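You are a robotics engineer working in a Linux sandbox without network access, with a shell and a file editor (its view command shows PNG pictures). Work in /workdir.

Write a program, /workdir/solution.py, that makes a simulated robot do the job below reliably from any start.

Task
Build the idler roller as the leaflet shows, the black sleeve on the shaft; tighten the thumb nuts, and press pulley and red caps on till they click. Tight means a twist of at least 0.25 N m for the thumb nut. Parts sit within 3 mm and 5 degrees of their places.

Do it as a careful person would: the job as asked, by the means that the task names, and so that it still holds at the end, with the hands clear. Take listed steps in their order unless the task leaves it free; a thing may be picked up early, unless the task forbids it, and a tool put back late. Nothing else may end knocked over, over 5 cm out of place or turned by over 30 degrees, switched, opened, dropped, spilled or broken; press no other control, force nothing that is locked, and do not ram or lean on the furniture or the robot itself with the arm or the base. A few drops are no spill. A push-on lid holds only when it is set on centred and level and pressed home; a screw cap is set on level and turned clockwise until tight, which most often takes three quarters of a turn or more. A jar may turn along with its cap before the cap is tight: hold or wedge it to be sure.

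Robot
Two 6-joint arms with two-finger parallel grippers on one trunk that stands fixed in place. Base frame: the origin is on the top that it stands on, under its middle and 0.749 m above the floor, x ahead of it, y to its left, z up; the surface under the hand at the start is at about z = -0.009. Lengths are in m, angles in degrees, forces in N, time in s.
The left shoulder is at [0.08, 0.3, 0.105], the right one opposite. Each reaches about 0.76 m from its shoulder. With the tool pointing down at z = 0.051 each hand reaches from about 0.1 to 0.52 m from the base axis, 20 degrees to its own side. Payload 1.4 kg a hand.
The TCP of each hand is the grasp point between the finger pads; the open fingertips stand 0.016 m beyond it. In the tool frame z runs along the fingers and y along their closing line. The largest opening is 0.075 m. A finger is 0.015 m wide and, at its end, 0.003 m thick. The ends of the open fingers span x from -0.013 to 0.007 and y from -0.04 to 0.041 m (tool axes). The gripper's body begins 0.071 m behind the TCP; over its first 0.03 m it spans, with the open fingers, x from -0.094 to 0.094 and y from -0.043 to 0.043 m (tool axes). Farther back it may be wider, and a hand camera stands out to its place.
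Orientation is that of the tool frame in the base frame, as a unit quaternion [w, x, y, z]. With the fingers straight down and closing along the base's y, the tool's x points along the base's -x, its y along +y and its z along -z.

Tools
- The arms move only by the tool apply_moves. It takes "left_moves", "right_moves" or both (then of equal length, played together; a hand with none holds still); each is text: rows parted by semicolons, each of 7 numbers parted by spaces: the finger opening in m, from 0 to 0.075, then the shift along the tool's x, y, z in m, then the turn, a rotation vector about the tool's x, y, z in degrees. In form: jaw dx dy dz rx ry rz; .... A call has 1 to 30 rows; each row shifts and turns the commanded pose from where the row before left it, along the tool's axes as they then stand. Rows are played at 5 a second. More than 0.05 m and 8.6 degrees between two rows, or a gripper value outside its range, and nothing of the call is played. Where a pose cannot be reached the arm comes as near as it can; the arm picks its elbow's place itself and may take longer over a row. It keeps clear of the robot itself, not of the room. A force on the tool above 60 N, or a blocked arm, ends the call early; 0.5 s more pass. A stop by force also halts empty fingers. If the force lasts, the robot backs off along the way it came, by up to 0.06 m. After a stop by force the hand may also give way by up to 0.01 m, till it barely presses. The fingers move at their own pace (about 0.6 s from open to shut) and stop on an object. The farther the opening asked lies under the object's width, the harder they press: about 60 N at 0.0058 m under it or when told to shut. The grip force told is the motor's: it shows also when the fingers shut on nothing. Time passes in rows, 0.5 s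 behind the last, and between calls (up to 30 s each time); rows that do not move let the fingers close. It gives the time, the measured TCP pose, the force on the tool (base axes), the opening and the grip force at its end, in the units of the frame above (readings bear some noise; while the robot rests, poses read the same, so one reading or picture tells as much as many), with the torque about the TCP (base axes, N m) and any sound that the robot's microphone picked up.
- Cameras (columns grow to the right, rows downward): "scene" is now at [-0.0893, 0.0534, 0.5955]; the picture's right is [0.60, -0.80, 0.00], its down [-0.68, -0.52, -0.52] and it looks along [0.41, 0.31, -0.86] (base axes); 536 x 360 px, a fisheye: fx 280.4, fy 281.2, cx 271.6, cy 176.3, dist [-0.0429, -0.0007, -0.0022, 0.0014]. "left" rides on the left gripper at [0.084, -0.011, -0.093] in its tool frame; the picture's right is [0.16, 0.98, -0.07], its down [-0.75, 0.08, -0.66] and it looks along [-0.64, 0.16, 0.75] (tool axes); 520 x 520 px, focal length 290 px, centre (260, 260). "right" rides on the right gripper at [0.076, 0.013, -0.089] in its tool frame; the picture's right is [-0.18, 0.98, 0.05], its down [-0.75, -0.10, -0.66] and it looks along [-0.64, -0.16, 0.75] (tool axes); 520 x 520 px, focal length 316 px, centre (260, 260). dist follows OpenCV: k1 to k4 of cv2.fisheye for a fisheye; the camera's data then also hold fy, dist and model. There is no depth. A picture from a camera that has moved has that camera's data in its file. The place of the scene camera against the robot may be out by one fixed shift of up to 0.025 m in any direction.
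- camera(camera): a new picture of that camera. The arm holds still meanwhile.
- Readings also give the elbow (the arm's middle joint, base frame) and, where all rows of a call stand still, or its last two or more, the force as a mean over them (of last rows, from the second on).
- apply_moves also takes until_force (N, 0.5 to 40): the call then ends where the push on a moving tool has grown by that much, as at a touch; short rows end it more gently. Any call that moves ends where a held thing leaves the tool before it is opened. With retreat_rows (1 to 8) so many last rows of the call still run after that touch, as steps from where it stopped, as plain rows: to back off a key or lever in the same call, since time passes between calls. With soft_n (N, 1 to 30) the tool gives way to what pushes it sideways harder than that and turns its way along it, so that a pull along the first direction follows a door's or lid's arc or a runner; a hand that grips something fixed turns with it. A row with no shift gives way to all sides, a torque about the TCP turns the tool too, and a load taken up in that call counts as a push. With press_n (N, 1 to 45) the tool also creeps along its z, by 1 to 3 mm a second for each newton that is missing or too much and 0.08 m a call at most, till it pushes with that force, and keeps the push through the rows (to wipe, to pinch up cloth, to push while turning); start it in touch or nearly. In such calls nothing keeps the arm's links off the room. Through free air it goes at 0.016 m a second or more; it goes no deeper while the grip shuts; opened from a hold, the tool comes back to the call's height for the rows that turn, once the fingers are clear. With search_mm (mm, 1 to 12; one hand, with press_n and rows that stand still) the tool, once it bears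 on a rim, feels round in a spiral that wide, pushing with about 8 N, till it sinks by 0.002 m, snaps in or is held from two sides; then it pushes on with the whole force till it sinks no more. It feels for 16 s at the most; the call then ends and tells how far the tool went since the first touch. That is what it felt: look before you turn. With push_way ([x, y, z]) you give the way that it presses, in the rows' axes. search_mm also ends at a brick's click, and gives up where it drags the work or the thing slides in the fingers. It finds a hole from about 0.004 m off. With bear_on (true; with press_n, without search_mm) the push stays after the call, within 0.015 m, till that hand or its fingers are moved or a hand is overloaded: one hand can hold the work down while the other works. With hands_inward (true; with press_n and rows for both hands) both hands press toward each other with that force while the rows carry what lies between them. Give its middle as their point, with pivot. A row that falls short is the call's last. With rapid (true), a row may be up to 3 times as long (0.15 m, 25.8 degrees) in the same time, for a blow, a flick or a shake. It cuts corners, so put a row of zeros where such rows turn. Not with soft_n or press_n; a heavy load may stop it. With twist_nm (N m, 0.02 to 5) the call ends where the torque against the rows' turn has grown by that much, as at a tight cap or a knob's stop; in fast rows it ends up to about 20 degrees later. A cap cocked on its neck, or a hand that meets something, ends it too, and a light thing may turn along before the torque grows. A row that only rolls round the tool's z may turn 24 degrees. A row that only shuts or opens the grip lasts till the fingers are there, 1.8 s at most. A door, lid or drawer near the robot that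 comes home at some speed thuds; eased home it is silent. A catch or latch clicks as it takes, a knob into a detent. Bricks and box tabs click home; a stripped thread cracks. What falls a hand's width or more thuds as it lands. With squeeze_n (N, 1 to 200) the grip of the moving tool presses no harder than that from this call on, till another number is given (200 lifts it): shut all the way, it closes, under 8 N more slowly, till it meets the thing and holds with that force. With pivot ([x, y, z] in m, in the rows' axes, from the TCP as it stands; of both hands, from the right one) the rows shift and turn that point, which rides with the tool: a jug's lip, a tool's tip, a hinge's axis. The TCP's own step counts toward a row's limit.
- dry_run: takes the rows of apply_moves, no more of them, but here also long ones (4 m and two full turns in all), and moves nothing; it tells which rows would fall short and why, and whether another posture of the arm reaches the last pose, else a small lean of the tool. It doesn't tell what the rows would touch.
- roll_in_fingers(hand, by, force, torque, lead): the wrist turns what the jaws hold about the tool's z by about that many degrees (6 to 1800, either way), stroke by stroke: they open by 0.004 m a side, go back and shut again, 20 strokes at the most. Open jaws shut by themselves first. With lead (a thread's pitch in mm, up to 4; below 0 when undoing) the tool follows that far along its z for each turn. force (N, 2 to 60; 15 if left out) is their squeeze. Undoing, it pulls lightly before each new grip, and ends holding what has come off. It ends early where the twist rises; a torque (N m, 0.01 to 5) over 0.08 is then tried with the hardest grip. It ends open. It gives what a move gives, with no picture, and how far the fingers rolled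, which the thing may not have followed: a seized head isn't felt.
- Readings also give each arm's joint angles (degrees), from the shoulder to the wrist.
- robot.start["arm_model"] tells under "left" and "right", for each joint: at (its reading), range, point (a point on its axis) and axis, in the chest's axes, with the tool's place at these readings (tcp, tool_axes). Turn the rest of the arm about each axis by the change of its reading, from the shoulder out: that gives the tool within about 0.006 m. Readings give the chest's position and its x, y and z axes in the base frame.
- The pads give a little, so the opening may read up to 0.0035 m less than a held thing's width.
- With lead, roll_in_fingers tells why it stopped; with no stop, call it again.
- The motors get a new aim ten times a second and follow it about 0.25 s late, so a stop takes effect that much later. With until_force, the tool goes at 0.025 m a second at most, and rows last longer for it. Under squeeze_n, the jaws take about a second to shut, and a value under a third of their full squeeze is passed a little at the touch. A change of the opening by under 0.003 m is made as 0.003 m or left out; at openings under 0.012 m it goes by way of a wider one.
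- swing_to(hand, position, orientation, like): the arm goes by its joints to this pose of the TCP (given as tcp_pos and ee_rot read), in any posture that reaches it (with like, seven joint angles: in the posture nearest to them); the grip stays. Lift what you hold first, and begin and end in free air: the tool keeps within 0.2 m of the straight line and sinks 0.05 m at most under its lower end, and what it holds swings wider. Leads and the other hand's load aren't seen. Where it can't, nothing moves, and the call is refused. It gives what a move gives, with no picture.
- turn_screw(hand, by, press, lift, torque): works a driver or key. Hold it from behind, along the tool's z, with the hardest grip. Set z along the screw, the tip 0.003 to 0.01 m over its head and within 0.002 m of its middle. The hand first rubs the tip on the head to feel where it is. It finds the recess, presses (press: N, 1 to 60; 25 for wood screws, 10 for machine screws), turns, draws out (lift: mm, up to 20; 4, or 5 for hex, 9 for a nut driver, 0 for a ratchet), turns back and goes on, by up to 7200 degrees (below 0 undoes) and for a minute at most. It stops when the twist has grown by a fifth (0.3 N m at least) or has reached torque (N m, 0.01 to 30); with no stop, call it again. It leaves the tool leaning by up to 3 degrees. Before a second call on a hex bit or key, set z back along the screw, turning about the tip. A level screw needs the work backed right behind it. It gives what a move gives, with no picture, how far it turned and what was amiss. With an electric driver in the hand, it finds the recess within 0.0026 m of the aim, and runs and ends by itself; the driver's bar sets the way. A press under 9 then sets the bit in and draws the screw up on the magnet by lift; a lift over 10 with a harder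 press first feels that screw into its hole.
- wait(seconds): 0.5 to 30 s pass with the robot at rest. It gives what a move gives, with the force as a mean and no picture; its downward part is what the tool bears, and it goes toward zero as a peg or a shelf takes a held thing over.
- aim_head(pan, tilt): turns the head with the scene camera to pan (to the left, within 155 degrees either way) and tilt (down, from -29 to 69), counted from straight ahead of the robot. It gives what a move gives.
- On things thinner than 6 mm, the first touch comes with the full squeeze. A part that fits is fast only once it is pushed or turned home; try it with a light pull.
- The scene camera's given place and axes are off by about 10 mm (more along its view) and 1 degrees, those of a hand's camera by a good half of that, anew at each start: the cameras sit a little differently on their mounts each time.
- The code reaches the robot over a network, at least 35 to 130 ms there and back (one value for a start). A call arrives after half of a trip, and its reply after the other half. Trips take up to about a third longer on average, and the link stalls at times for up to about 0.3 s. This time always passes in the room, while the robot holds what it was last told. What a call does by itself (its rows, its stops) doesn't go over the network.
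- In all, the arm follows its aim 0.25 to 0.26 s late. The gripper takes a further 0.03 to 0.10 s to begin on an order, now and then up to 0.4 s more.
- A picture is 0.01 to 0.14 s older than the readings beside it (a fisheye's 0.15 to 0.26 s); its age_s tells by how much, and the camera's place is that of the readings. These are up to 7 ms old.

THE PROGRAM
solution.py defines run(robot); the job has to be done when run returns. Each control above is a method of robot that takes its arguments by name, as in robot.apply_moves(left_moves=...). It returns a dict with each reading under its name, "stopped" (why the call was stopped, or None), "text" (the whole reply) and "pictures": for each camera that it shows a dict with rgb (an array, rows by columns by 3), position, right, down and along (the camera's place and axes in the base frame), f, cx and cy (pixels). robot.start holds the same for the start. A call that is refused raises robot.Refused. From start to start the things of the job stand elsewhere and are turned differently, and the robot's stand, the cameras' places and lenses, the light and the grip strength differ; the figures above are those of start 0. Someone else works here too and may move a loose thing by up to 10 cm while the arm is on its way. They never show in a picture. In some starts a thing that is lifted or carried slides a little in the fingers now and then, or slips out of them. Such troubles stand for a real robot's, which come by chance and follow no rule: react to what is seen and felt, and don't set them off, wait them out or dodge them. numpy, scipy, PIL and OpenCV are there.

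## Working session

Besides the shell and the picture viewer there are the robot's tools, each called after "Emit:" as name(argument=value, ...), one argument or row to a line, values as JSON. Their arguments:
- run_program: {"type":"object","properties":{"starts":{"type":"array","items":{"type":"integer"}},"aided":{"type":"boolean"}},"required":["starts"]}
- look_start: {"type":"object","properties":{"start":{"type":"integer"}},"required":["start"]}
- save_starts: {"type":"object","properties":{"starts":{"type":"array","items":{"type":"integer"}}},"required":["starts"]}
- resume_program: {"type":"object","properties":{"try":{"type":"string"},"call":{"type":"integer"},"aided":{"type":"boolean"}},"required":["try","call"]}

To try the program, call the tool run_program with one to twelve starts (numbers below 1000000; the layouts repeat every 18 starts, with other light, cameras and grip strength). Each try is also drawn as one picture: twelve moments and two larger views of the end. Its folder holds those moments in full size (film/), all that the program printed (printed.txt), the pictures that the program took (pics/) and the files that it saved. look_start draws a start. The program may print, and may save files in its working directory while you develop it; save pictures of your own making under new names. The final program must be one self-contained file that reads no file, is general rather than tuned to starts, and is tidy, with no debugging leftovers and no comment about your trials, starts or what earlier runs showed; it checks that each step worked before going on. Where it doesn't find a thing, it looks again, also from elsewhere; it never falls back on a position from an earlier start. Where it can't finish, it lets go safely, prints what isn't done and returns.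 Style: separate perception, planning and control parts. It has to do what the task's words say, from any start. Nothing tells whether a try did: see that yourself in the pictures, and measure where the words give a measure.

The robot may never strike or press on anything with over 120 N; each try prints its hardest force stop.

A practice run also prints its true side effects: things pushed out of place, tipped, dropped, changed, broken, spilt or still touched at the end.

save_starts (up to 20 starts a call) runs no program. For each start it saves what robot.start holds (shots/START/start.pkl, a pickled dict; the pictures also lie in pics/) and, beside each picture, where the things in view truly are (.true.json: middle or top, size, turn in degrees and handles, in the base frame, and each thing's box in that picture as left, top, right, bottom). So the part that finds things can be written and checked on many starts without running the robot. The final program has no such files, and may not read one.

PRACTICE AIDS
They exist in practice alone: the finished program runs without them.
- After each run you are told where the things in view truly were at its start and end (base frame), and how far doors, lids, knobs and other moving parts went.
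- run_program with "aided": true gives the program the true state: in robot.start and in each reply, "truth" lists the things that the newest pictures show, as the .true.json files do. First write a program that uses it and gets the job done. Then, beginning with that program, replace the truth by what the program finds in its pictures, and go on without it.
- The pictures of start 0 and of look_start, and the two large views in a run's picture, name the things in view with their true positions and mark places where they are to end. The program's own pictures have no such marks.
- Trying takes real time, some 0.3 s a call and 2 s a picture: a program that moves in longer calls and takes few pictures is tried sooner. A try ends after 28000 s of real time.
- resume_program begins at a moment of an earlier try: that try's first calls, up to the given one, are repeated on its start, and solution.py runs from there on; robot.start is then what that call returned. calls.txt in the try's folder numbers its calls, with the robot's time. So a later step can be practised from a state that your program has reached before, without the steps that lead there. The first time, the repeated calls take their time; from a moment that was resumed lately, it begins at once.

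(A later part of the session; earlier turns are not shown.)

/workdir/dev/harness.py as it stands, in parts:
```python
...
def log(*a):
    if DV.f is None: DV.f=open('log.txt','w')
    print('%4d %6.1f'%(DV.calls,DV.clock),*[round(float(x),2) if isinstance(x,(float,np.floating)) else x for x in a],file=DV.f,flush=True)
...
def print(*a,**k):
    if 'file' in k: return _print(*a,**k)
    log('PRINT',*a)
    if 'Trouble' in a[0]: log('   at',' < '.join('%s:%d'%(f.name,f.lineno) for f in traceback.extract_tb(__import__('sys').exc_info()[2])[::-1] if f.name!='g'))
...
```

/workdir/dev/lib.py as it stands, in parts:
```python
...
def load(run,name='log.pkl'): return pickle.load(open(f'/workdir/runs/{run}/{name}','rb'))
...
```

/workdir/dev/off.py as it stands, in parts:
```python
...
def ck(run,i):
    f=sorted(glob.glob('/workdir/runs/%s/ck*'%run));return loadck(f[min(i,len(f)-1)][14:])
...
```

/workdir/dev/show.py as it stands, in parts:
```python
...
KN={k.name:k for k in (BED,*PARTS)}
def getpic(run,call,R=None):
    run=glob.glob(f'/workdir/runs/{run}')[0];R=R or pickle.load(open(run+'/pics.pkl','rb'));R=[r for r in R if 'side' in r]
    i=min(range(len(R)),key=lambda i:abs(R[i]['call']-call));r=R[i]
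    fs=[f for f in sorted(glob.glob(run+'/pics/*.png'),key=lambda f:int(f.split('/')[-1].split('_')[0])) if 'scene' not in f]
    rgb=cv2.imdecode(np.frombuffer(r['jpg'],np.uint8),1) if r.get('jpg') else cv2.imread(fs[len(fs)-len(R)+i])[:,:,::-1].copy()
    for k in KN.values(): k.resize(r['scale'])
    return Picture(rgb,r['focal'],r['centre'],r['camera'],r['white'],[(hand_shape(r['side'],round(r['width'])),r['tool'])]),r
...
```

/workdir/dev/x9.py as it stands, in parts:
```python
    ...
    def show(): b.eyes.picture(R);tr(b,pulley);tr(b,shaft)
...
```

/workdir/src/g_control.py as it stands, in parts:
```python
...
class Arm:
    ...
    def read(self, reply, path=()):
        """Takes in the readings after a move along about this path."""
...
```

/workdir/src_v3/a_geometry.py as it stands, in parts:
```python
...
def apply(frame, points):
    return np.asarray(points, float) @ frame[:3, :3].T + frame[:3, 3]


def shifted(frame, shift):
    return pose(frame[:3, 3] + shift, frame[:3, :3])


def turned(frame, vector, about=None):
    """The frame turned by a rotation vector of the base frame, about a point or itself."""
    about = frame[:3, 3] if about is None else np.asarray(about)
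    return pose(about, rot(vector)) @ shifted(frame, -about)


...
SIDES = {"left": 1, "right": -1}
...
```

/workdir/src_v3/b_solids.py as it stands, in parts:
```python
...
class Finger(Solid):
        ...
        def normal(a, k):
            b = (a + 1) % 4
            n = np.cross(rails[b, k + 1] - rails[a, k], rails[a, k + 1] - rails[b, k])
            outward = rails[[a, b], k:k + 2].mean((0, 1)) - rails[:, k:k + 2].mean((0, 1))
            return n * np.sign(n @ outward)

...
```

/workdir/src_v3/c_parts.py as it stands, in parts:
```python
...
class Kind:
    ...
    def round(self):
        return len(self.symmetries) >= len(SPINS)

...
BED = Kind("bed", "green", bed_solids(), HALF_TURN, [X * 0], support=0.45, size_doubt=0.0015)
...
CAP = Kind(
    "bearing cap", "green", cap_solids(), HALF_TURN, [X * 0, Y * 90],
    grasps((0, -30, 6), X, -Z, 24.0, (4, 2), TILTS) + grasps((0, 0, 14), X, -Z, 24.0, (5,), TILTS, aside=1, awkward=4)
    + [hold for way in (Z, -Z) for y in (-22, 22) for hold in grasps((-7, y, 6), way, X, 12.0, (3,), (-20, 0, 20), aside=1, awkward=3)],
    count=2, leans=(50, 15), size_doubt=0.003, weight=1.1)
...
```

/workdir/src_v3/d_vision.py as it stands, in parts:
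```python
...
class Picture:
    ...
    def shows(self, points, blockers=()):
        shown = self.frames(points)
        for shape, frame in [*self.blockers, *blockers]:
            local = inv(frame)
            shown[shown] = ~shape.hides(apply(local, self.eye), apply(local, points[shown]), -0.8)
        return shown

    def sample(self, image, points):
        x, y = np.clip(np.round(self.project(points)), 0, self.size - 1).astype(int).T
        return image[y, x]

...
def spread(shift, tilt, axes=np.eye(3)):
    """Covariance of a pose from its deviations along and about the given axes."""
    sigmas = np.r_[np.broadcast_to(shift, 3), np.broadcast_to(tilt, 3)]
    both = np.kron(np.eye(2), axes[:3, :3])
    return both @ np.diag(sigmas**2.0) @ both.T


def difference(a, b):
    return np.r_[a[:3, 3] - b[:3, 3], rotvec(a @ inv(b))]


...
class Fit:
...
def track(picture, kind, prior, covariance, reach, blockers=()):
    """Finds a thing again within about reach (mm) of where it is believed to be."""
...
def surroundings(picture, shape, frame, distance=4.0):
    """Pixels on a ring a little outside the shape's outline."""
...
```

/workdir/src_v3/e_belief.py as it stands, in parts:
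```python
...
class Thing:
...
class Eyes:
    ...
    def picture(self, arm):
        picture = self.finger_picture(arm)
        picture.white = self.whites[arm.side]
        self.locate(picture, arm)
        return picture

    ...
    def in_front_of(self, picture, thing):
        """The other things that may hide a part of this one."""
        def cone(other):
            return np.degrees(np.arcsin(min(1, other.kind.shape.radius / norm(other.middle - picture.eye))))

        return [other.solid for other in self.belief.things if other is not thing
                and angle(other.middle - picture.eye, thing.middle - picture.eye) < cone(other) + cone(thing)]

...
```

```bash
cd /workdir && python dev/tw2.py 058 3 | cut -c1-220 | head -70; cat dev/ed.py dev/off.py
```

```text
100 12 | 9 7 (221/206) | 5 21 56 (57/55) | 77 (11/12)
100 12 | 6 5 9 10 9 5 8 7 6 8 (224/205) | 4 25 70 (60/57) | 79 (7/7)
100 12 | 9 5 8 3 7 5 3 5 6 8 (225/206) | 10 33 (38/37) | 53 (14/13)
100 12 | 7 5 7 5 4 10 8 10 10 31 (223/202) | 53 (12/11) | 74 (11/11)
102 12 | 5 4 8 3 7 8 10 7 9 10 (224/178) | 9 5 7 9 8 21 46 (152/121) | 45 (3/11)
102 30 | 19 (80/41) | 37 (20/39 b50) | 52 (1/33 b64)
104 12 | 7 9 (224/207) | 7 5 7 6 6 8 41 (158/144) | 71 (15/14)
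104 12 | 10 5 (224/204) | 6 6 6 11 9 33 (133/120) | 66 (14/13)
104 12 | 4 10 6 11 6 9 6 6 8 7 (224/210) | 7 7 7 9 11 9 40 (161/148) | 67 (13/13)
104 12 | 8 7 (225/207) | 6 5 10 8 6 8 17 61 (182/166) | 90 (12/12)
105 10 | 6 2 6 3 5 6 6 7 9 7 (224/209) | 30 64 (31/35 b5) | 28 55 (8/38 b28)
105 10 | 5 3 7 4 2 4 7 7 6 8 (225/208) | 8 15 61 (60/58) | 66 (4/10 b6)
105 9 | 6 6 8 6 7 6 6 5 4 4 (223/210) | 5 2 5 3 6 4 5 6 12 38 (224/211) | 61 (11/12 b2)
105 10 | 6 5 7 4 8 9 9 8 9 6 (225/211) | 6 37 (36/35) | 60 (11/11)
75 14 | 9 27 (203/205) | 26 38 (8/37) | 28 40 (0/36)
75 13 | 7 5 (223/208) | 5 35 (223/207) | 43 (4/10)
75 13 | 5 5 (222/205) | 7 6 6 6 5 7 12 7 43 (207/186) | 36 (5/12)
75 13 | 4 6 7 10 6 2 7 5 7 4 (224/203) | 3 5 6 4 7 5 18 54 (178/159) | 45 (2/12)
79 12 | 5 7 9 4 4 4 3 6 7 5 (223/209) | 5 5 4 7 5 7 2 12 37 (206/193) | 63 (12/12)
79 13 | 5 3 5 7 0 1 6 4 1 3 (222/207) | 6 13 48 (60/59) | 78 (12/12)
79 13 | 6 9 7 6 9 3 7 3 5 6 (225/209) | 4 25 60 (58/56) | 80 (10/11)
79 13 | 7 7 5 2 5 6 9 5 7 6 (225/207) | 11 49 (39/38) | 73 (13/14)
92 13 | 3 7 7 7 5 4 6 7 7 4 (226/209) | 8 3 8 5 17 39 (126/124) | 36 (1/13)
92 13 | 6 6 6 3 5 8 6 1 5 3 (219/205) | 11 2 7 3 5 25 23 61 (158/164) | 38 (0/12)
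92 13 | 3 8 3 5 6 5 3 5 9 4 (223/211) | 7 3 6 7 4 9 5 6 17 38 (225/209) | 40 (2/12)
92 13 | 7 4 6 5 7 9 0 0 1 4 (225/209) | 4 2 6 9 4 15 24 56 (163/168) | 37 (0/10)
96 12 | 7 6 9 8 7 10 8 6 5 7 (224/211) | 10 6 5 8 6 9 3 5 33 (205/193) | 52 (13/12)
96 13 | 6 4 (224/211) | 7 6 10 8 10 7 7 19 60 (204/191) | 83 (13/12)
96 12 | 3 3 5 9 4 3 4 6 9 10 (226/211) | 5 2 3 8 8 4 8 7 17 39 (222/209) | 59 (13/11)
96 13 | 8 4 8 5 4 6 6 6 5 7 (224/210) | 5 6 7 6 42 (110/102) | 59 (10/9)
98 12 | 7 8 (220/208) | 9 10 13 9 25 74 (130/122) | 96 (10/9)
98 11 | 5 6 (225/209) | 5 7 8 5 4 7 20 70 (182/169) | 94 (10/9)
98 11 | 9 10 6 7 7 7 6 4 5 8 (225/208) | 11 7 7 9 6 7 4 6 13 38 (222/207) | 72 (13/13)
98 11 | 6 7 6 5 6 1 8 6 8 6 (226/207) | 10 8 8 8 7 6 5 2 14 42 (222/204) | 74 (13/12)
import glob
def ed(letter,*pairs):
    p=glob.glob(f'/workdir/src/{letter}_*.py')[0] if len(letter)==1 else letter;s=open(p).read()
    for a,b in zip(pairs[::2],pairs[1::2]):
        assert s.count(a)==1,(s.count(a),a)
        s=s.replace(a,b)
    open(p,'w').write(s)
def redef(letter,text):
    """replace the def (function or method) with the same name and indent"""
    import re
    p=glob.glob(f'/workdir/src/{letter}_*.py')[0];s=open(p).read();text=text.strip('\n')
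    ind,name=re.match(r'( *)def (\w+)',text).groups()
    m=list(re.finditer(rf'^{ind}def {name}\(.*\n(?:(?:{ind} .*)?\n)*',s,re.M));assert len(m)==1,(name,len(m));m=m[0]
    tail=len(m.group())-len(m.group().rstrip('\n'))
    open(p,'w').write(s[:m.start()]+text+'\n'*tail+s[m.end():])
# offline: load a checkpoint;  b=loadck(path)
exec(open('/workdir/dev/lib.py').read());use('abcdefghij',globals())
import os;os.chdir('/tmp')
exec(open('/workdir/dev/harness.py').read());DV.robot=None;print=_print
def loadck(p):
    b=_U(open('/workdir/runs/'+p,'rb')).load();b.belief.resize();b.planner.goals=[];b.planner.mishaps=[];b.furnish();return b
def at_call(b,run,call):
    """puts things and arms as they were in the picture nearest to the call"""
    R=[r for r in load(run,'pics.pkl') if 'side' in r];r=min(R,key=lambda r:abs(r['call']-call))
    K={k.name:k for k in (BED,*PARTS)};b.belief.things=[b.bed]+[Thing(K[n],p) for n,p in r['things'] if n!='bed']
    for s,a in b.arms.items():
        a.slack=np.zeros(6);a.motors=a.aim=r['joints'] if s==r['side'] else b.planner.parking(s)
    return r
import glob
def ck(run,i):
    f=sorted(glob.glob('/workdir/runs/%s/ck*'%run));return loadck(f[min(i,len(f)-1)][14:])
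def desc(l): return l and (l.side[0],[i for i,g in enumerate(l.thing.kind.grasps) if np.allclose(g,l.grasp)][0],l.stopover and l.stopover.stations[-1][:3,3].round().tolist())
```

```bash
cd /workdir; grep -l "torque grew" runs/*/log.txt | cut -c6-8 | sort | uniq -c; grep -n -A16 "def twist" src_v1/j_*.py src_v2/j_*.py | cut -c1-190 | head -60
```

```text
      1 016
      1 018
      1 048
      8 050
src_v2/j_job.py:311:    def twist(self, arm, path, near_seat):
src_v2/j_job.py-312-        """Turns the hand along a path, or till the nut is tight; returns the greatest twist felt.
src_v2/j_job.py-313-
src_v2/j_job.py-314-        Near the seat it does so a little at a time, and bears down so that the bed stays put.
src_v2/j_job.py-315-        """
src_v2/j_job.py-316-        aims, rows = np.array(arm.aims_along(path)) + arm.lead_for(-Z * 10 * near_seat), 3 if near_seat else 15
src_v2/j_job.py-317-        greatest = 0
src_v2/j_job.py-318-        for first in range(0, len(path), rows):
src_v2/j_job.py-319-            arm.play(aims[first:first + rows], path[first:first + rows], rest=0)
src_v2/j_job.py-320-            greatest = max(greatest, arm.moment[2])
src_v2/j_job.py-321-            if greatest > TIGHT:
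src_v2/j_job.py-322-                break
src_v2/j_job.py-323-        return greatest
src_v2/j_job.py-324-
src_v2/j_job.py-325-    def set_on_red_cap(self, end):
src_v2/j_job.py-326-        seat = self.place(end * PEDESTAL_X, 0, RED_CAP_Z)
src_v2/j_job.py-327-        cap = self.sitting(CAP, seat)grep: src_v1/j_*.py: No such file or directory
```

```bash
cd /workdir && python dev/tw2.py 050 4 | cut -c1-200 | head -36; grep -h "torque grew" runs/050*/log.txt | cut -c1-330 | head -5
```

```text
55 12 | 4 11 (226/206) | 5 11 (220/206) | 5 50 (200/205) | 43 (9/99)
55 12 | 7 11 (221/201) | 0 12 (225/202) | 5 46 (179/200) | 33 56 (4/197)
55 14 | 5 16 (201/204) | 24 35 (4/202) | 21 39 (1/202) | 15 36 (1/202)
55 13 | 4 9 (223/198) | 7 31 (161/200) | -20* (0/30) | 15 37 (3/196)
59 12 | -5* (22/23) | 6 5 (224/209) | -7* (12/14) | -8* (18/17)
59 14 | 6 5 (222/206) | 2 7 (225/209) | -7* (15/16) | -6* (12/13)
59 8 | 7 8 (224/208) | 7 1 (221/207) | -8* (57/56) | -8* (10/11)
59 10 | -6* (4/5) | 8 7 (222/203) | -4* (97/91) | -4* (25/26)
61 15 | -3* (17/19) | 6 8 (225/210) | -4* (16/16) | -7* (44/42)
61 15 | 9 3 (225/210) | 3 6 (222/207) | -5* (17/17) | -4* (15/15)
61 13 | 4 6 (224/210) | 1 5 (222/208) | -2* (38/39) | -4* (14/16)
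61 15 | -3* (15/17) | 7 11 (223/206) | -24* (13/15) | -24* (17/18)
66 35 | 5 (80/72) | 24 (79/72) | 88 (50/67) | -37* (0/7)
67 17 | 39 (2/103) | 34 31 (1/207) | 30 38 (2/208) | 23 38 (1/209)
67 14 | 4 8 (221/207) | 5 9 (227/211) | 62 (59/101) | 61 (0/101)
67 14 | 9 8 (225/208) | 6 5 (226/210) | 22 46 (59/205) | 26 46 (1/205)
67 14 | 4 8 (225/206) | 4 6 (223/205) | 56 (61/98) | 54 (1/101)
68 12 | 5 0 (223/205) | 7 6 (228/207) | 5 -14* (171/174) | -28* (8/79)
68 14 | 10 33 (216/201) | 27 48 (18/200 b21) | 39 (0/97) | 36 (1/97)
68 12 | 6 4 (227/206) | 9 0 (221/207) | 7 -21* (181/168) | -15* (0/29)
68 12 | 8 8 (221/206) | 8 5 (225/204) | 6 -14* (176/172) | 49 (3/99)
69 11 | 4 6 (226/211) | 8 2 (222/209) | -3* (11/12) | -7* (7/9)
69 11 | 3 8 (221/205) | 5 6 (223/207) | -4* (15/17) | -4* (48/46)
69 12 | 5 5 (224/208) | 5 6 (223/207) | -5* (12/13) | -5* (44/43)
69 10 | 3 6 (224/204) | 5 5 (225/205) | -5* (18/17) | 11 -11* (141/128)
70 12 | -5* (-1/0) | 4 5 (225/210) | -9* (3/3) | -8* (16/17)
70 12 | 7 7 (225/209) | 7 2 (224/209) | 7 -47* (206/192) | -48* (3/4)
70 22 | -4* (9/10) | 3 (87/83) | -9* (16/16) | -4* (35/36)
71 13 | 5 3 (223/209) | 8 2 (224/208) | 3 50 (220/208) | 57 (6/100)
71 13 | 2 5 (223/207) | 4 11 (227/208) | 5 -15* (187/177) | 56 (2/99)
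71 13 | 2 4 (219/207) | 3 4 (226/209) | 5 -16* (189/180) | 57 (3/100)
71 13 | 3 9 (225/207) | 7 2 (221/205) | 6 -21* (187/188) | 24 47 (6/203)
1356 2239.1   >> apply_moves {'twist_nm': 0.44999999999999996} stopped in row 8 (left hand): the torque grew by the amount asked; the commanded pose is now the measured one
 754 1026.7   >> apply_moves {'twist_nm': 0.44999999999999996} stopped in row 5 (left hand): the torque grew by the amount asked; the commanded pose is now the measured one
 786 1083.8   >> apply_moves {'twist_nm': 0.44999999999999996} stopped in row 5 (left hand): the torque grew by the amount asked; the commanded pose is now the measured one
 812 1135.6   >> apply_moves {'twist_nm': 0.44999999999999996} stopped in row 5 (left hand): the torque grew by the amount asked; the commanded pose is now the measured one
 828 1165.7   >> apply_moves {'twist_nm': 0.44999999999999996} stopped in row 6 (left hand): the torque grew by the amount asked; the commanded pose is now the measured one
```

```bash
cd /workdir && grep -n "  twist \|RESULT 1[0-3]" runs/058_start105/log.txt | sed -n 7,12p | cut -c1-150; grep -n "  twist \|RESULT 1[0-3]" runs/058_start92/log.txt | sed -n 11,14p | cut -c1-150; cat dev/mv.py
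```

```text
611: 716 1024.3   twist 0.08 29 False [0.57 0.74 0.03] 24.3
618: 740 1058.1   twist 0.09 29 True [-0.28  0.34  0.07] 24.6
625: 749 1073.7   twist 0.64 29 True [-0.05 -0.12  0.64] 24.1
634: 759 1085.8   twist 0.55 29 True [0.28 0.02 0.55] 24.2
635: 763 1090.8 == RESULT 10 True she[58.5  0.2 29. ]/0 she[-57.5   0.1  29. ]/0 she[58.5  0.2 44. ]/180 she[-57.5   0.1  44. ]/180 sha[ 6.1  0.4 36. 
697: 850 1217.0   twist 0.07 22 False [-0.89 -0.3   0.07] 23.9
870:1013 1532.2   twist 0.07 29 True [ 0.09 -0.04  0.04] 21.7
877:1026 1552.9   twist 0.39 29 True [ 0.   -0.11  0.39] 21.7
884:1034 1564.8   twist 0.36 29 True [ 0.05 -0.11  0.36] 21.7
885:1038 1569.8 == RESULT 10 True she[-52.2   0.2  26. ]/0 she[52.   0.8 26. ]/0 she[52.   0.8 40. ]/180 she[-52.2   0.2  40. ]/180 sha[ 5.1  0.1 33. 
# mv.py run from to [side] [every]: lag, tip on the bed, force after each move
import sys;A=sys.argv[1:]
exec(open('/workdir/dev/lib.py').read());use('a',globals())
M=[m for m in load(A[0],'moves.pkl') if int(A[1])<=m['call']<=int(A[2]) and (len(A)<4 or m['side'][0] in A[3])]
f=lambda v,n=1:' '.join('%.*f'%(n,x) for x in v)
for i,m in enumerate(M[::int(A[4]) if len(A)>4 else 1]):
    print(m['call'],m['side'][0],m['name'][0]+m['text'],'tip',f(apply(inv(m['bed'])@m['tool'],[1,0,15])),'| lag',f(m['aim']-m['motors']),'| F',f(m['force'],0),'| q '+f(m['joints'],0) if i==0 else '')
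```

```bash
cd /workdir && sed -i "s/'| F',f(m\['force'\],0),/'| F',f(m['force'],0),'M%.2f'%m['moment'][2],/" dev/mv.py; python dev/mv.py 058_start105 736 761; echo; python dev/mv.py 058_start92 1018 1036; echo; grep -n "  twist \|RESULT 1[0-3]" runs/058_start75/log.txt | sed -n 12,14p | cut -c1-100
```

```text
736 l aJ tip 55.4 27.3 60.1 | lag -0.7 0.3 2.7 -0.5 1.3 -1.0 | F 4 -3 10 M0.06 | q -41 31 -13 -16 1 -23
737 l aJ tip 55.1 28.0 60.3 | lag -0.7 0.3 2.9 -0.6 1.4 -1.1 | F 5 -4 9 M0.06 
738 l aJ tip 55.2 28.6 60.4 | lag -0.6 0.4 2.8 -0.5 1.2 -0.7 | F 5 -3 10 M0.07 
739 l aJ tip 55.7 29.0 60.4 | lag -0.5 0.3 3.0 -0.5 0.9 -2.2 | F 3 -3 8 M0.09 
740 l aJ tip 56.4 29.1 60.2 | lag 0.8 0.6 2.7 -0.2 0.6 -2.3 | F 0 -2 9 M0.07 
741 l aJ tip 56.7 29.3 60.8 | lag 0.1 -0.2 -0.4 -0.0 0.2 0.6 | F -1 2 -1 M-0.07 
742 l aJ tip 56.9 29.6 61.2 | lag 0.1 -0.2 -0.3 -0.0 0.3 0.2 | F -2 1 -1 M0.01 
743 l aJ tip 58.4 28.2 72.8 | lag -0.9 -1.9 1.4 -1.2 -0.8 2.7 | F 4 -0 1 M-0.05 
744 l aJ tip 59.1 29.6 72.6 | lag -0.9 -1.9 1.3 -1.1 -0.6 0.8 | F 4 -1 2 M-0.03 
746 l aJ tip 59.3 28.6 62.2 | lag -0.8 -1.9 1.4 -1.3 -0.6 0.8 | F 4 -2 0 M-0.02 
747 l aJ tip 59.5 29.0 62.0 | lag -0.8 -1.8 1.2 -0.9 -0.6 0.7 | F 6 -2 1 M-0.07 
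748 l aJ tip 59.2 28.0 60.8 | lag 0.4 3.4 0.8 0.9 3.1 -2.5 | F -5 0 9 M0.30 
749 l aJ tip 59.0 28.5 60.5 | lag -0.9 3.0 1.3 0.3 3.1 -4.8 | F -2 2 8 M0.64 
750 l aJ tip 59.3 28.5 60.9 | lag -0.1 -0.3 -0.3 0.2 0.3 0.1 | F 1 0 2 M0.02 
751 l aJ tip 59.4 28.7 61.0 | lag -0.1 -0.3 -0.3 0.1 0.2 -0.0 | F 0 -0 -1 M-0.01 
752 l s tip 59.4 28.7 61.0 | lag -0.1 -0.3 -0.3 0.1 0.2 0.1 | F 0 2 -1 M-0.01 
753 l aJ tip 59.7 26.4 72.3 | lag -0.5 -1.4 0.8 -1.1 -0.8 1.0 | F 4 -2 1 M-0.03 
755 l aJ tip 58.0 27.6 62.0 | lag -0.5 1.4 0.1 -0.6 0.6 -0.4 | F 0 0 2 M0.04 
756 l aJ tip 59.0 29.0 61.7 | lag -0.4 1.3 0.1 -0.9 -0.9 -0.3 | F -0 1 1 M0.02 
757 l aJ tip 59.3 29.1 61.7 | lag -0.4 1.3 0.1 -0.8 -0.8 -0.4 | F 2 0 3 M-0.02 
758 l aJ tip 57.9 28.9 60.4 | lag 0.4 3.2 1.4 0.0 2.8 -4.6 | F -3 -1 9 M0.29 
759 l aJ tip 58.9 27.3 60.2 | lag -0.7 3.4 1.1 0.2 2.7 -4.7 | F -2 1 8 M0.55 
760 l aJ tip 59.0 27.4 60.6 | lag -0.2 -0.2 -0.4 0.2 0.1 -0.0 | F -0 0 2 M0.06 
761 l aJ tip 59.0 27.4 60.7 | lag -0.2 -0.2 -0.3 0.1 0.1 -0.1 | F -0 0 -0 M0.01 

1019 r aJ tip 54.0 25.9 54.3 | lag -0.1 -1.2 0.3 -0.5 0.9 0.1 | F 3 1 0 M-0.01 | q 21 12 15 -25 1 103
1020 r aJ tip 53.2 26.5 54.3 | lag -0.1 -1.2 0.3 -0.3 0.7 0.1 | F 2 1 -0 M-0.03 
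1021 r aJ tip 53.1 25.7 53.5 | lag 0.5 3.5 0.9 0.8 2.7 -3.1 | F -1 -1 11 M0.08 
1022 r aJ tip 53.3 25.4 53.3 | lag -0.4 3.2 1.2 0.5 2.6 -2.8 | F -3 1 11 M0.03 
1023 r aJ tip 53.6 24.9 53.2 | lag -0.4 3.1 1.3 0.5 2.6 -2.8 | F -2 2 10 M0.08 
1024 r aJ tip 52.9 24.6 53.0 | lag -0.5 3.2 1.1 0.8 0.7 -2.9 | F -1 1 11 M0.05 
1025 r aJ tip 52.8 24.0 53.1 | lag -0.4 3.0 1.4 0.6 0.6 -3.0 | F -2 1 10 M0.17 
1026 r aJ tip 52.2 24.5 53.1 | lag -0.4 0.7 2.6 -0.1 0.3 -4.5 | F 3 0 8 M0.39 
1027 r aJ tip 52.0 24.6 53.5 | lag 0.1 -0.3 -0.4 0.1 0.0 0.7 | F -0 -0 1 M-0.05 
1028 r aJ tip 52.2 24.7 53.6 | lag -0.0 -0.3 -0.3 0.1 0.1 0.2 | F -1 1 -0 M-0.04 
1029 r s tip 52.2 24.8 53.6 | lag -0.0 -0.3 -0.3 0.1 0.0 0.3 | F 0 -0 -1 M0.03 
1030 r aJ tip 54.3 28.5 64.1 | lag -0.3 -1.6 1.1 -1.0 -0.9 1.0 | F 3 2 1 M-0.05 
1032 r aJ tip 52.9 26.7 55.4 | lag -0.3 -1.2 0.6 -0.6 0.7 0.6 | F 4 2 0 M-0.02 
1033 r aJ tip 53.0 26.7 55.3 | lag -0.3 -1.2 0.6 -0.7 0.7 0.5 | F 4 1 1 M-0.08 
1034 r aJ tip 51.3 24.4 53.9 | lag -0.0 3.5 0.7 0.7 3.2 -4.0 | F -1 -1 11 M0.36 
1035 r aJ tip 51.7 24.9 54.3 | lag -0.0 -0.2 -0.4 0.3 0.1 0.9 | F 1 1 2 M-0.02 
1036 r aJ tip 51.8 24.9 54.3 | lag -0.0 -0.2 -0.3 0.3 0.2 0.8 | F -0 -1 -0 M-0.04 

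654: 795 1240.9   twist 0.27 29 False [ 0.01 -0.03  0.27] 21.8
661: 807 1261.2   twist 0.38 29 True [-0.07 -0.07  0.38] 22.1
668: 816 1272.9   twist 0.4 29 True [-0.04 -0.03  0.4 ] 22.1
```

```bash
cd /workdir && grep " bed \|PUSHED" runs/058_start94/log.txt | head -32 | cut -c1-130; cat /tmp/t40.py; cat dev/lib.py | head -40
```

```text
   0    0.0 == STEP 0 finding the bed and the parts
  31   39.6     p11 bed ok s0.45 v0.91 [ 25.5 -21.4   4.8  -3.4  -1.7  -2.3] m2
  34   43.1     p12 bed ok s0.52 v0.79 [ 3.9  6.6  9.9 -0.6 -0.4  0. ] m28
  37   47.6     p13 bed NOT SEEN s0.83 v0.89 [ 1.   9.4  8.3  1.7 -2.4  1.1] m125
  37   47.6  PUSHED_BED 0 0.83 [ 1.  9.  8.  2. -3.  1.]
  37   47.6     p13 bed ok s0.83 v0.89 [ 1.1  9.4  8.2  1.6 -2.6  1. ] m41
  43   62.4     p14 bed ok s0.61 v0.96 [ 46.2 -21.5 -16.7  -0.1   2.4  -6.8] m11
  46   66.7     p15 bed NOT SEEN s0.63 v0.87 [-9.4 10.7 10.6  0.1 -0.   0.8] m81
  46   66.7  PUSHED_BED 0 0.63 [-10.  11.  11.  -0.   0.   1.]
  46   66.7     p15 bed ok s0.79 v0.86 [-9.7 11.3 11.3 -1.4  0.4  0.8] m39
  49   70.5     p16 bed ok s0.79 v0.81 [ 1.7 -6.8 -0.1 -0.8  0.2  0.5] m36
  52   74.3     p17 bed ok s0.81 v1.00 [ 8.   0.8  1.2 -0.4 -0.5 -0.1] m37
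  55   78.9     p18 bed ok s0.80 v0.91 [ 2.   1.4  2.4 -0.5  0.3 -0.3] m25
  75  114.5     p24 bed NOT SEEN s0.25 v0.53 [ 2.1  8.  -3.7  0.6  0.2  0.6] m29
  75  114.5  PUSHED_BED 0 0.86 [  6. -29.   4.   0.  -1.  -2.]
  75  114.5     p24 bed ok s0.85 v0.33 [  6.  -30.6   3.7  -0.2  -0.7  -1.6] m20
  87  137.6 == RESULT 0 True  bed [0.328, 0.081, 0.028] -95.0
  87  137.6    bed [313.8  80.2  27.6] [ 0. -0.  1.] -0.0 False
  87  137.6 == CHECKPOINT finding the bed and the parts cpu 22.99
 104  163.8     p34 bed NOT SEEN s0.77 v0.73 [ 2.8  7.8 10.4  0.3 -0.3  0.1] m129
 104  163.8  PUSHED_BED 0 0.77 [ 3.  8. 10.  0. -0.  0.]
 104  163.8     p34 bed NOT SEEN s0.77 v0.73 [ 2.8  7.8 10.4  0.3 -0.4  0.1] m117
 105  163.8     p35 bed NOT SEEN s0.77 v0.73 [ 2.8  7.8 10.4  0.3 -0.4  0.1] m118
 105  163.8  PUSHED_BED 0 0.78 [ 3.  8. 10.  0. -0.  0.]
 105  163.8     p35 bed NOT SEEN s0.77 v0.73 [ 2.8  7.8 10.4  0.3 -0.4  0.1] m117
 105  163.8 PRINT Trouble with the right lower shell: the bed is not where it was.
 122  190.9     p38 bed ok s0.82 v0.98 [ 3.5  8.4  3.6 -0.  -0.7  0.2] m13
 144  221.4     p44 bed NOT SEEN s0.76 v0.45 [ 0.7  0.6  7.9  0.1 -0.4  0.2] m77
 144  221.4  PUSHED_BED 0 0.76 [0. 1. 8. 0. 0. 0.]
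 144  221.4     p44 bed NOT SEEN s0.76 v0.45 [ 0.7  0.6  7.9  0.1 -0.5  0.2] m75
 145  221.4     p45 bed NOT SEEN s0.75 v0.45 [ 0.7  0.5  7.9  0.1 -0.5  0.2] m75
 145  221.4  PUSHED_BED 0 0.75 [0. 1. 8. 0. 0. 0.]
import re,time
exec(open('/workdir/dev/off.py').read())
src=open('/workdir/dev/show.py').read();exec(src[src.index('KN='):src.index("if __name__")])
for run in sys.argv[1:]:
  R=load(run,'pics.pkl');b=ck(run,11)
  for r in R:
    f=[f for f in r['fits'] if f['kind']=='bed' and (f['support']<.62 or not f['ok'])]
    if not f or 'side' not in r or r['call']<90: continue
    P,r=getpic(run,r['call'],R)
    b.bed.pose=[p for n,p in r['things'] if n=='bed'][0]
    b.belief.things=[b.bed]+[Thing(KN[n],p) for n,p in r['things'] if n!='bed']
    t0=time.time();best=b.eyes.pushed_bed(P,0)
    print(run[-2:],r['call'],'%.2f'%f[0]['support'],f[0]['ok'],best and ('%.2f v%.2f'%(best.support,best.shown),difference(best.pose,b.bed.pose).round()[[0,1,5]]),'%.1fs'%(time.time()-t0))
import glob,pickle,time,sys
def src(*names):
    return ''.join(open(glob.glob(f'/workdir/src/{n}_*.py')[0]).read() for n in names)
def use(names,g):
    for n in names:
        f=glob.glob(f'/workdir/src/{n}_*.py')[0];exec(compile(open(f).read(),f,'exec'),g)
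import numpy as np,cv2
np.set_printoptions(precision=2,suppress=True,linewidth=200)
def load(run,name='log.pkl'): return pickle.load(open(f'/workdir/runs/{run}/{name}','rb'))
def grid(ims,cols,out='/workdir/v/a.png'):
    h=max(i.shape[0] for i in ims);w=max(i.shape[1] for i in ims)
    ims=[cv2.copyMakeBorder(np.ascontiguousarray(i),0,h-i.shape[0],0,w-i.shape[1],0) for i in ims]
    while len(ims)%cols: ims.append(np.zeros_like(ims[0]))
    cv2.imwrite(out,np.vstack([np.hstack(ims[i:i+cols]) for i in range(0,len(ims),cols)])[:,:,::-1])
def overlay(pic,items,size=260,text='',flip=True,gamma=.7,pad=1.25,full=False):
    """items: (shape,pose[,blockers])"""
    U=[]
    for it in items:
        i,_=pic.contour(*it);U.append(pic.trace(it[0],i,it[1])[1])
    u=U[0] if len(U) and len(U[0]) and not full else np.array([[0,0],pic.size]);c=(u.min(0)+u.max(0))/2;r=(u.max(0)-u.min(0)).max()/2*(1 if full else pad)+(0 if full else 4);s=size/2/r*(-1 if flip else 1)
    im=cv2.warpAffine(pic.rgb,np.array([[s,0,size/2-c[0]*s],[0,s,size/2-c[1]*s]]),(size,size),flags=cv2.INTER_CUBIC)
    im=(255*(im/255.)**gamma).astype(np.uint8)
    for u,col in zip(U,[(0,255,0),(255,0,255),(255,255,0),(0,255,255),(255,0,0)]*9):
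        for p in ((u-c)*s+size/2): cv2.circle(im,tuple(np.round(p).astype(int).tolist()),0 if abs(s)<2.5 else 1,col,-1)
    cv2.putText(im,text,(3,13),0,.42,(255,255,255),3);cv2.putText(im,text,(3,13),0,.42,(200,0,0))
    return im
def plot(series,w=500,h=300,title='',xl=None,yl=None,line=False):
    im=np.full((h,w,3),255,np.uint8);X=np.concatenate([np.asarray(s[0],float) for s in series]);Y=np.concatenate([np.asarray(s[1],float) for s in series])
    xl=xl or (X.min()-1e-9,X.max()+1e-9);yl=yl or (Y.min()-1e-9,Y.max()+1e-9)
    px=lambda x,y:(int(40+(x-xl[0])/(xl[1]-xl[0])*(w-50)),int(np.clip(h-20-(y-yl[0])/(yl[1]-yl[0])*(h-40),0,h-1)))
    for t in np.linspace(0,1,7):
        x=xl[0]+t*(xl[1]-xl[0]);y=yl[0]+t*(yl[1]-yl[0])
        cv2.line(im,px(x,yl[0]),px(x,yl[1]),(220,)*3);cv2.line(im,px(xl[0],y),px(xl[1],y),(220,)*3)
        cv2.putText(im,'%.3g'%x,(px(x,0)[0]-12,h-5),0,.35,0);cv2.putText(im,'%.3g'%y,(0,px(0,y)[1]+3),0,.35,0)
    for s,c in zip(series,[(255,0,0),(0,0,255),(0,160,0),(200,0,200),(0,0,0),(255,150,0),(0,200,200)]*5):
        P=[px(x,y) for x,y in zip(*s)]
        for p in P: cv2.circle(im,p,2,c,-1)
        if line: cv2.polylines(im,[np.array(P)],False,c)
    cv2.putText(im,title,(50,14),0,.5,0);return im
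```

```bash
cd /workdir && python dev/show.py 058_start94 3 420 31:bed:1 34:bed:1 43:bed:1; sed -n '/^KN=/,/^if __name__/p' dev/show.py; ls runs | cut -c1-3 | uniq -c | tail -12 | tr '\n' ' '
```

```text
KN={k.name:k for k in (BED,*PARTS)}
def getpic(run,call,R=None):
    run=glob.glob(f'/workdir/runs/{run}')[0];R=R or pickle.load(open(run+'/pics.pkl','rb'));R=[r for r in R if 'side' in r]
    i=min(range(len(R)),key=lambda i:abs(R[i]['call']-call));r=R[i]
    fs=[f for f in sorted(glob.glob(run+'/pics/*.png'),key=lambda f:int(f.split('/')[-1].split('_')[0])) if 'scene' not in f]
    rgb=cv2.imdecode(np.frombuffer(r['jpg'],np.uint8),1) if r.get('jpg') else cv2.imread(fs[len(fs)-len(R)+i])[:,:,::-1].copy()
    for k in KN.values(): k.resize(r['scale'])
    return Picture(rgb,r['focal'],r['centre'],r['camera'],r['white'],[(hand_shape(r['side'],round(r['width'])),r['tool'])]),r
if __name__=='__main__':
      1 047       4 048      12 049      12 050       1 051       1 052       6 053      12 054      12 055       1 056       1 057      12 058 
```

View /workdir/v/a.png

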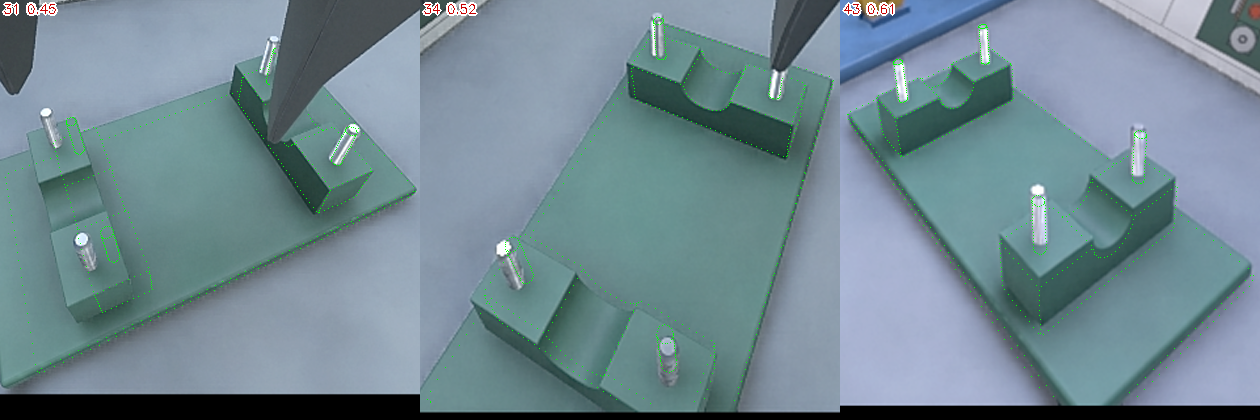

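```bash
cd /workdir && cat > /tmp/t50.py <<'EOF'
import re,time
exec(open('/workdir/dev/off.py').read())
src=open('/workdir/dev/show.py').read();exec(src[src.index('KN='):src.index("if __name__")])
def climb(picture, shape, fit, blockers, seed=0, n=40):
    random = np.random.default_rng(seed);hist=[]
    doubt = spread(15, 4)
    for k in range(n):
        if fit.support > 0.74: break
        pivot = apply(fit.pose, random.choice(shape.points))
        start = shifted(turned(fit.pose, random.normal(0, (2,2,4)), pivot), (pivot - picture.eye) * random.normal(0, 0.05))
        new=track(picture, BED, start, doubt, 12, blockers)
        if new.support>fit.support and new.shown>0.15:
            if new.support>fit.support+.03: hist.append((k,round(new.support,2)))
            fit=new
    return fit,hist
tot=0;cnt=0;S=[]
for d in sorted(glob.glob('/workdir/runs/'+sys.argv[1]+'*')):
  run=d[14:]
  R=load(run,'pics.pkl');b=ck(run,11)
  for r in R:
    f=[f for f in r['fits'] if f['kind']=='bed']
    if f and 'side' in r: S.append((r['call']<62,f[0]['support']))
    if not f or f[0]['support']>.7 or 'side' not in r or r['call']>int(sys.argv[2]): continue
    P,r=getpic(run,r['call'],R)
    b.bed.pose=P.camera@f[0]['pose']
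    b.belief.things=[b.bed]+[Thing(KN[n],p) for n,p in r['things'] if n!='bed']
    t0=time.time();best,h=climb(P,BED.shape,Fit(b.bed.pose,None,f[0]['support']),b.eyes.in_front_of(P,b.bed));tot+=time.time()-t0;cnt+=1
    print(run[9:],r['call'],'%.2f'%f[0]['support'],f[0]['ok'],'%.2f v%.2f'%(best.support,best.shown),difference(best.pose,b.bed.pose).round(),h)
print(cnt,tot/cnt);S=np.array(S);print(len(S),np.percentile(S[:,1],[1,5,10,25,50,75,95]))
EOF
(python /tmp/t50.py 058 70 > /tmp/o1 & python /tmp/t50.py 055 70 > /tmp/o2; wait); cat /tmp/o1 /tmp/o2 | sed 's/np.float64//g' | cut -c1-150
```

```text
100 25 0.69 True 0.69 v0.96 [ 0.  0.  0.  0. -0.  0.] []
100 34 0.70 True 0.70 v0.97 [-0. -0. -0. -0.  0.  0.] []
104 28 0.66 True 0.66 v0.91 [-0. -0.  0. -0.  0.  0.] []
104 34 0.69 True 0.69 v0.96 [ 0. -0. -0. -0. -0.  0.] []
106 46 0.69 True 0.69 v0.70 [ 0.  0. -0. -0. -0. -0.] []
92 43 0.70 True 0.70 v1.00 [ 0. -0. -0. -0. -0. -0.] []
92 46 0.70 True 0.70 v1.00 [ 0. -0. -0. -0.  0. -0.] []
94 31 0.45 True 0.83 v0.93 [-3. 11. 16.  1. -3.  0.] [(0, (0.61)), (1, (0.83))]
94 34 0.52 True 0.80 v0.77 [-0.  6.  9.  1. -2.  0.] [(0, (0.8))]
94 43 0.61 True 0.81 v0.97 [ 1.  1. -0. -1.  1.  0.] [(0, (0.81))]
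94 46 0.63 False 0.79 v0.86 [-0.  0.  1. -2.  1.  0.] [(0, (0.79))]
98 46 0.68 True 0.68 v0.73 [-0. -0.  0. -0.  0.  0.] []
12 0.9324602882067362
1498 [0.12 0.66 0.69 0.72 0.76 0.79 0.85]
76 45 0.66 True 0.67 v0.90 [-0. -0.  0.  0.  0.  0.] []
81 25 0.68 True 0.69 v1.00 [ 0. -0. -0. -0. -0.  0.] []
81 28 0.70 True 0.70 v0.95 [-0.  0.  0.  0. -0. -0.] []
81 31 0.64 True 0.64 v1.00 [-0. -0.  0. -0.  0. -0.] []
81 37 0.66 True 0.66 v1.00 [ 0. -0. -0. -0. -0. -0.] []
81 46 0.70 True 0.70 v0.98 [-0.  0. -0.  0.  0.  0.] []
85 45 0.70 True 0.70 v0.00 [0. 0. 0. 0. 0. 0.] []
85 48 0.69 True 0.69 v0.83 [ 0. -0.  0. -0. -0. -0.] []
88 25 0.69 True 0.69 v1.00 [ 0. -0. -0.  0.  0.  0.] []
88 28 0.68 True 0.68 v1.00 [-1. -0.  2. -0.  1. -0.] []
88 34 0.69 True 0.69 v1.00 [-0. -0.  0. -0.  0. -0.] []
88 37 0.65 True 0.65 v0.00 [0. 0. 0. 0. 0. 0.] []
88 43 0.67 True 0.67 v1.00 [ 0.  0. -0.  0. -0.  0.] []
88 46 0.67 True 0.68 v1.00 [-0. -0.  0. -0.  0.  0.] []
88 52 0.70 True 0.70 v0.98 [ 0. -0. -0. -0. -0. -0.] []
15 1.3959915479024252
1694 [0.57 0.63 0.67 0.73 0.77 0.81 0.86]
```

```bash
cd /workdir && cat > /tmp/t51.py <<'EOF'
import re,time
exec(open('/workdir/dev/off.py').read())
src=open('/workdir/dev/show.py').read();exec(src[src.index('KN='):src.index("if __name__")])
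for d in sorted(sum([glob.glob('/workdir/runs/'+a+'*') for a in sys.argv[1:]],[])):
  run=d[14:]
  R=load(run,'pics.pkl');o=run[:3]+run[9:].rjust(4)
  for side in SIDES:
    B=[];T=[];C=[]
    rs=[r for r in R if r.get('side')==side]
    for kind,L in ((BED,B),(CAP,C)):
      q=[r for r in rs if any(f['kind']==kind.name and f['support']>.65 for f in r['fits'])]
      for r in q[:5]:
        f=[f for f in r['fits'] if f['kind']==kind.name and f['support']>.65][0]
        P,r=getpic(run,r['call'],R);F=P.camera@f['pose']
        l=np.log(cv2.GaussianBlur(P.rgb/P.white,(0,0),1.)+4);c=np.dstack([l[...,0]-l[...,1],l[...,2]-l[...,1]])
        core=apply(F,kind.core);core=core[P.shows(core)]
        L.append(np.median(P.sample(c,core),0))
        if kind is BED: T.append(np.median(c[surroundings(P,BED.shape,F)],0))
    g=lambda L:'%3d..%3d/%3d..%3d'%tuple(100*np.array([np.min(L,0),np.max(L,0)]).T.ravel()) if len(L) else ' '*17
    o+=' | bed '+g(B)+' tab '+g(T)+' cap '+g(C)
  print(o)
EOF
(python /tmp/t51.py 058 > /tmp/o1 & python /tmp/t51.py 055 > /tmp/o2; wait); cat /tmp/o1 /tmp/o2
```

```text
058 100 | bed -28..-26/-19..-17 tab   0..  0/ -2.. -1 cap -44..-34/-23..-19 | bed -35..-29/-17..-13 tab -13.. -3/ -1..  0 cap -41..-36/-20..-14
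058 102 | bed -43..-24/-23..-13 tab  -2..  0/  2..  2 cap                   | bed -40..-36/-13..-10 tab  -6.. -5/  9.. 11 cap -42..-23/ -8..  0
058 104 | bed -32..-29/-24..-20 tab   0..  0/  0..  0 cap                   | bed -34..-31/-20..-15 tab  -4.. -3/  0..  1 cap -32..-30/-20..-18
058 105 | bed -28..-25/ -4.. -3 tab  -8.. -7/  0..  0 cap -31..-28/ -4.. -3 | bed -36..-32/-13..-12 tab  -6.. -4/ -5.. -3 cap -28..-23/-12..-10
058 106 | bed -19..-14/-24..-21 tab   3..  5/-18..-16 cap -24..-24/-32..-32 | bed -30..-25/ -9.. -6 tab  -8.. -4/ -1..  0 cap -34..-27/-15..-14
058  75 | bed -43..-40/-12..-11 tab  -4.. -3/  3..  4 cap -49..-47/-12..-11 | bed -34..-33/-15..-14 tab   0..  0/  0..  1 cap -39..-33/-15..-14
058  79 | bed -34..-28/-19..-15 tab   0..  0/ -8.. -8 cap -31..-28/-11..-10 | bed -42..-35/-19..-14 tab  -4.. -3/ -3.. -2 cap -36..-24/-13.. -7
058  92 | bed -33..-31/-14..-12 tab  -4.. -4/ -2.. -1 cap                   | bed -35..-34/-11..-11 tab  -7.. -7/  0..  0 cap -48..-37/-19..-14
058  94 | bed -35..-29/-12.. -6 tab  -4..  0/  2..  7 cap                   | bed -39..-28/ -9.. -4 tab  -1..  0/  3.. 11 cap -40..-37/-18..-17
058  96 | bed -24..-18/-23..-19 tab   0..  0/ -4.. -3 cap -30..-28/-21..-20 | bed -44..-30/-23..-13 tab  -9.. -7/  3..  5 cap -26..-24/ -8.. -6
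058  98 | bed -29..-27/ -9.. -6 tab  -3.. -2/  1..  2 cap                   | bed -42..-36/-13..-10 tab  -4.. -1/  0..  2 cap -37..-29/-17..-10
055  72 | bed -33..-28/-13..-10 tab  -3.. -2/  3..  3 cap -39..-32/-22..-18 | bed -42..-32/-17..-12 tab  -3.. -1/  3..  3 cap -33..-22/-17..-12
055  73 | bed -37..-33/-23..-21 tab  -2.. -2/  3..  4 cap -43..-41/-12..-12 | bed -37..-34/-25..-24 tab   2..  2/  0..  1 cap -38..-36/-13..-12
055  75 | bed -42..-39/-12..-11 tab  -4.. -3/  3..  4 cap -42..-40/-11..-10 | bed -34..-33/-15..-14 tab   0..  0/  1..  1 cap -37..-31/-16..-14
055  76 | bed -29..-21/-19..-14 tab  -2.. -1/  2..  3 cap -32..-31/-18..-17 | bed -32.. -7/-18..  4 tab  -3.. -2/  3..  4 cap -27..-21/-14..-11
055  77 | bed -25..-22/ -6.. -4 tab  -5.. -4/  7..  8 cap -31..-29/-11..-10 | bed -32..-21/-15.. -9 tab  -2.. -1/  4..  5 cap -30..-24/-19..-15
055  78 | bed -33..-32/-20..-19 tab  -2.. -1/ -2.. -1 cap -39..-36/-24..-22 | bed -43..-35/-15..-11 tab  -6.. -4/  5..  7 cap -41..-38/-18..-13
055  79 | bed -34..-28/-20..-15 tab   0..  0/ -8.. -8 cap -31..-28/-11..-10 | bed -44..-35/-20..-13 tab  -5.. -3/ -3.. -2 cap -37..-29/-14.. -7
055  81 | bed -43..-36/-22..-19 tab  -3.. -2/-10.. -9 cap -41..-37/-20..-20 | bed -40..-38/-17..-16 tab  -3.. -2/ -3.. -3 cap -35..-33/-14..-13
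055  83 | bed -48..-37/-23..-17 tab  -3.. -2/ -2.. -1 cap                   | bed -35..-32/-14..-12 tab  -6.. -5/  0..  0 cap -37..-31/-18..-12
055  85 | bed -30..-29/-16..-14 tab   0..  0/ -2.. -1 cap                   | bed -38..-36/-15..-13 tab  -4.. -2/ -2.. -1 cap -43..-40/-21..-19
055  88 | bed -32..-25/-36..-28 tab   5..  6/-13..-12 cap -38..-34/-29..-28 | bed -49..-40/-31..-22 tab  -6.. -3/  1..  3 cap -45..-39/-17..-13
055  89 | bed -21..-16/-18..-14 tab   2..  3/ -5.. -5 cap -21..-16/-21..-19 | bed -44..-39/-15..-13 tab  -7.. -6/  2..  4 cap -39..-37/-13.. -9
numpy/_core/fromnumeric.py:3860: RuntimeWarning: Mean of empty slice.
  return _methods._mean(a, axis=axis, dtype=dtype,
numpy/_core/_methods.py:136: RuntimeWarning: invalid value encountered in divide
  ret = um.true_divide(
Traceback (most recent call last):
  File "/tmp/t51.py", line 20, in <module>
    o+=' | bed '+g(B)+' tab '+g(T)+' cap '+g(C)
                                           ~^^^
  File "/tmp/t51.py", line 19, in <lambda>
    g=lambda L:'%3d..%3d/%3d..%3d'%tuple(100*np.array([np.min(L,0),np.max(L,0)]).T.ravel()) if len(L) else ' '*17
               ~~~~~~~~~~~~~~~~~~~^~~~~~~~~~~~~~~~~~~~~~~~~~~~~~~~~~~~~~~~~~~~~~~~~~~~~~~~~
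ValueError: cannot convert float NaN to integer
```

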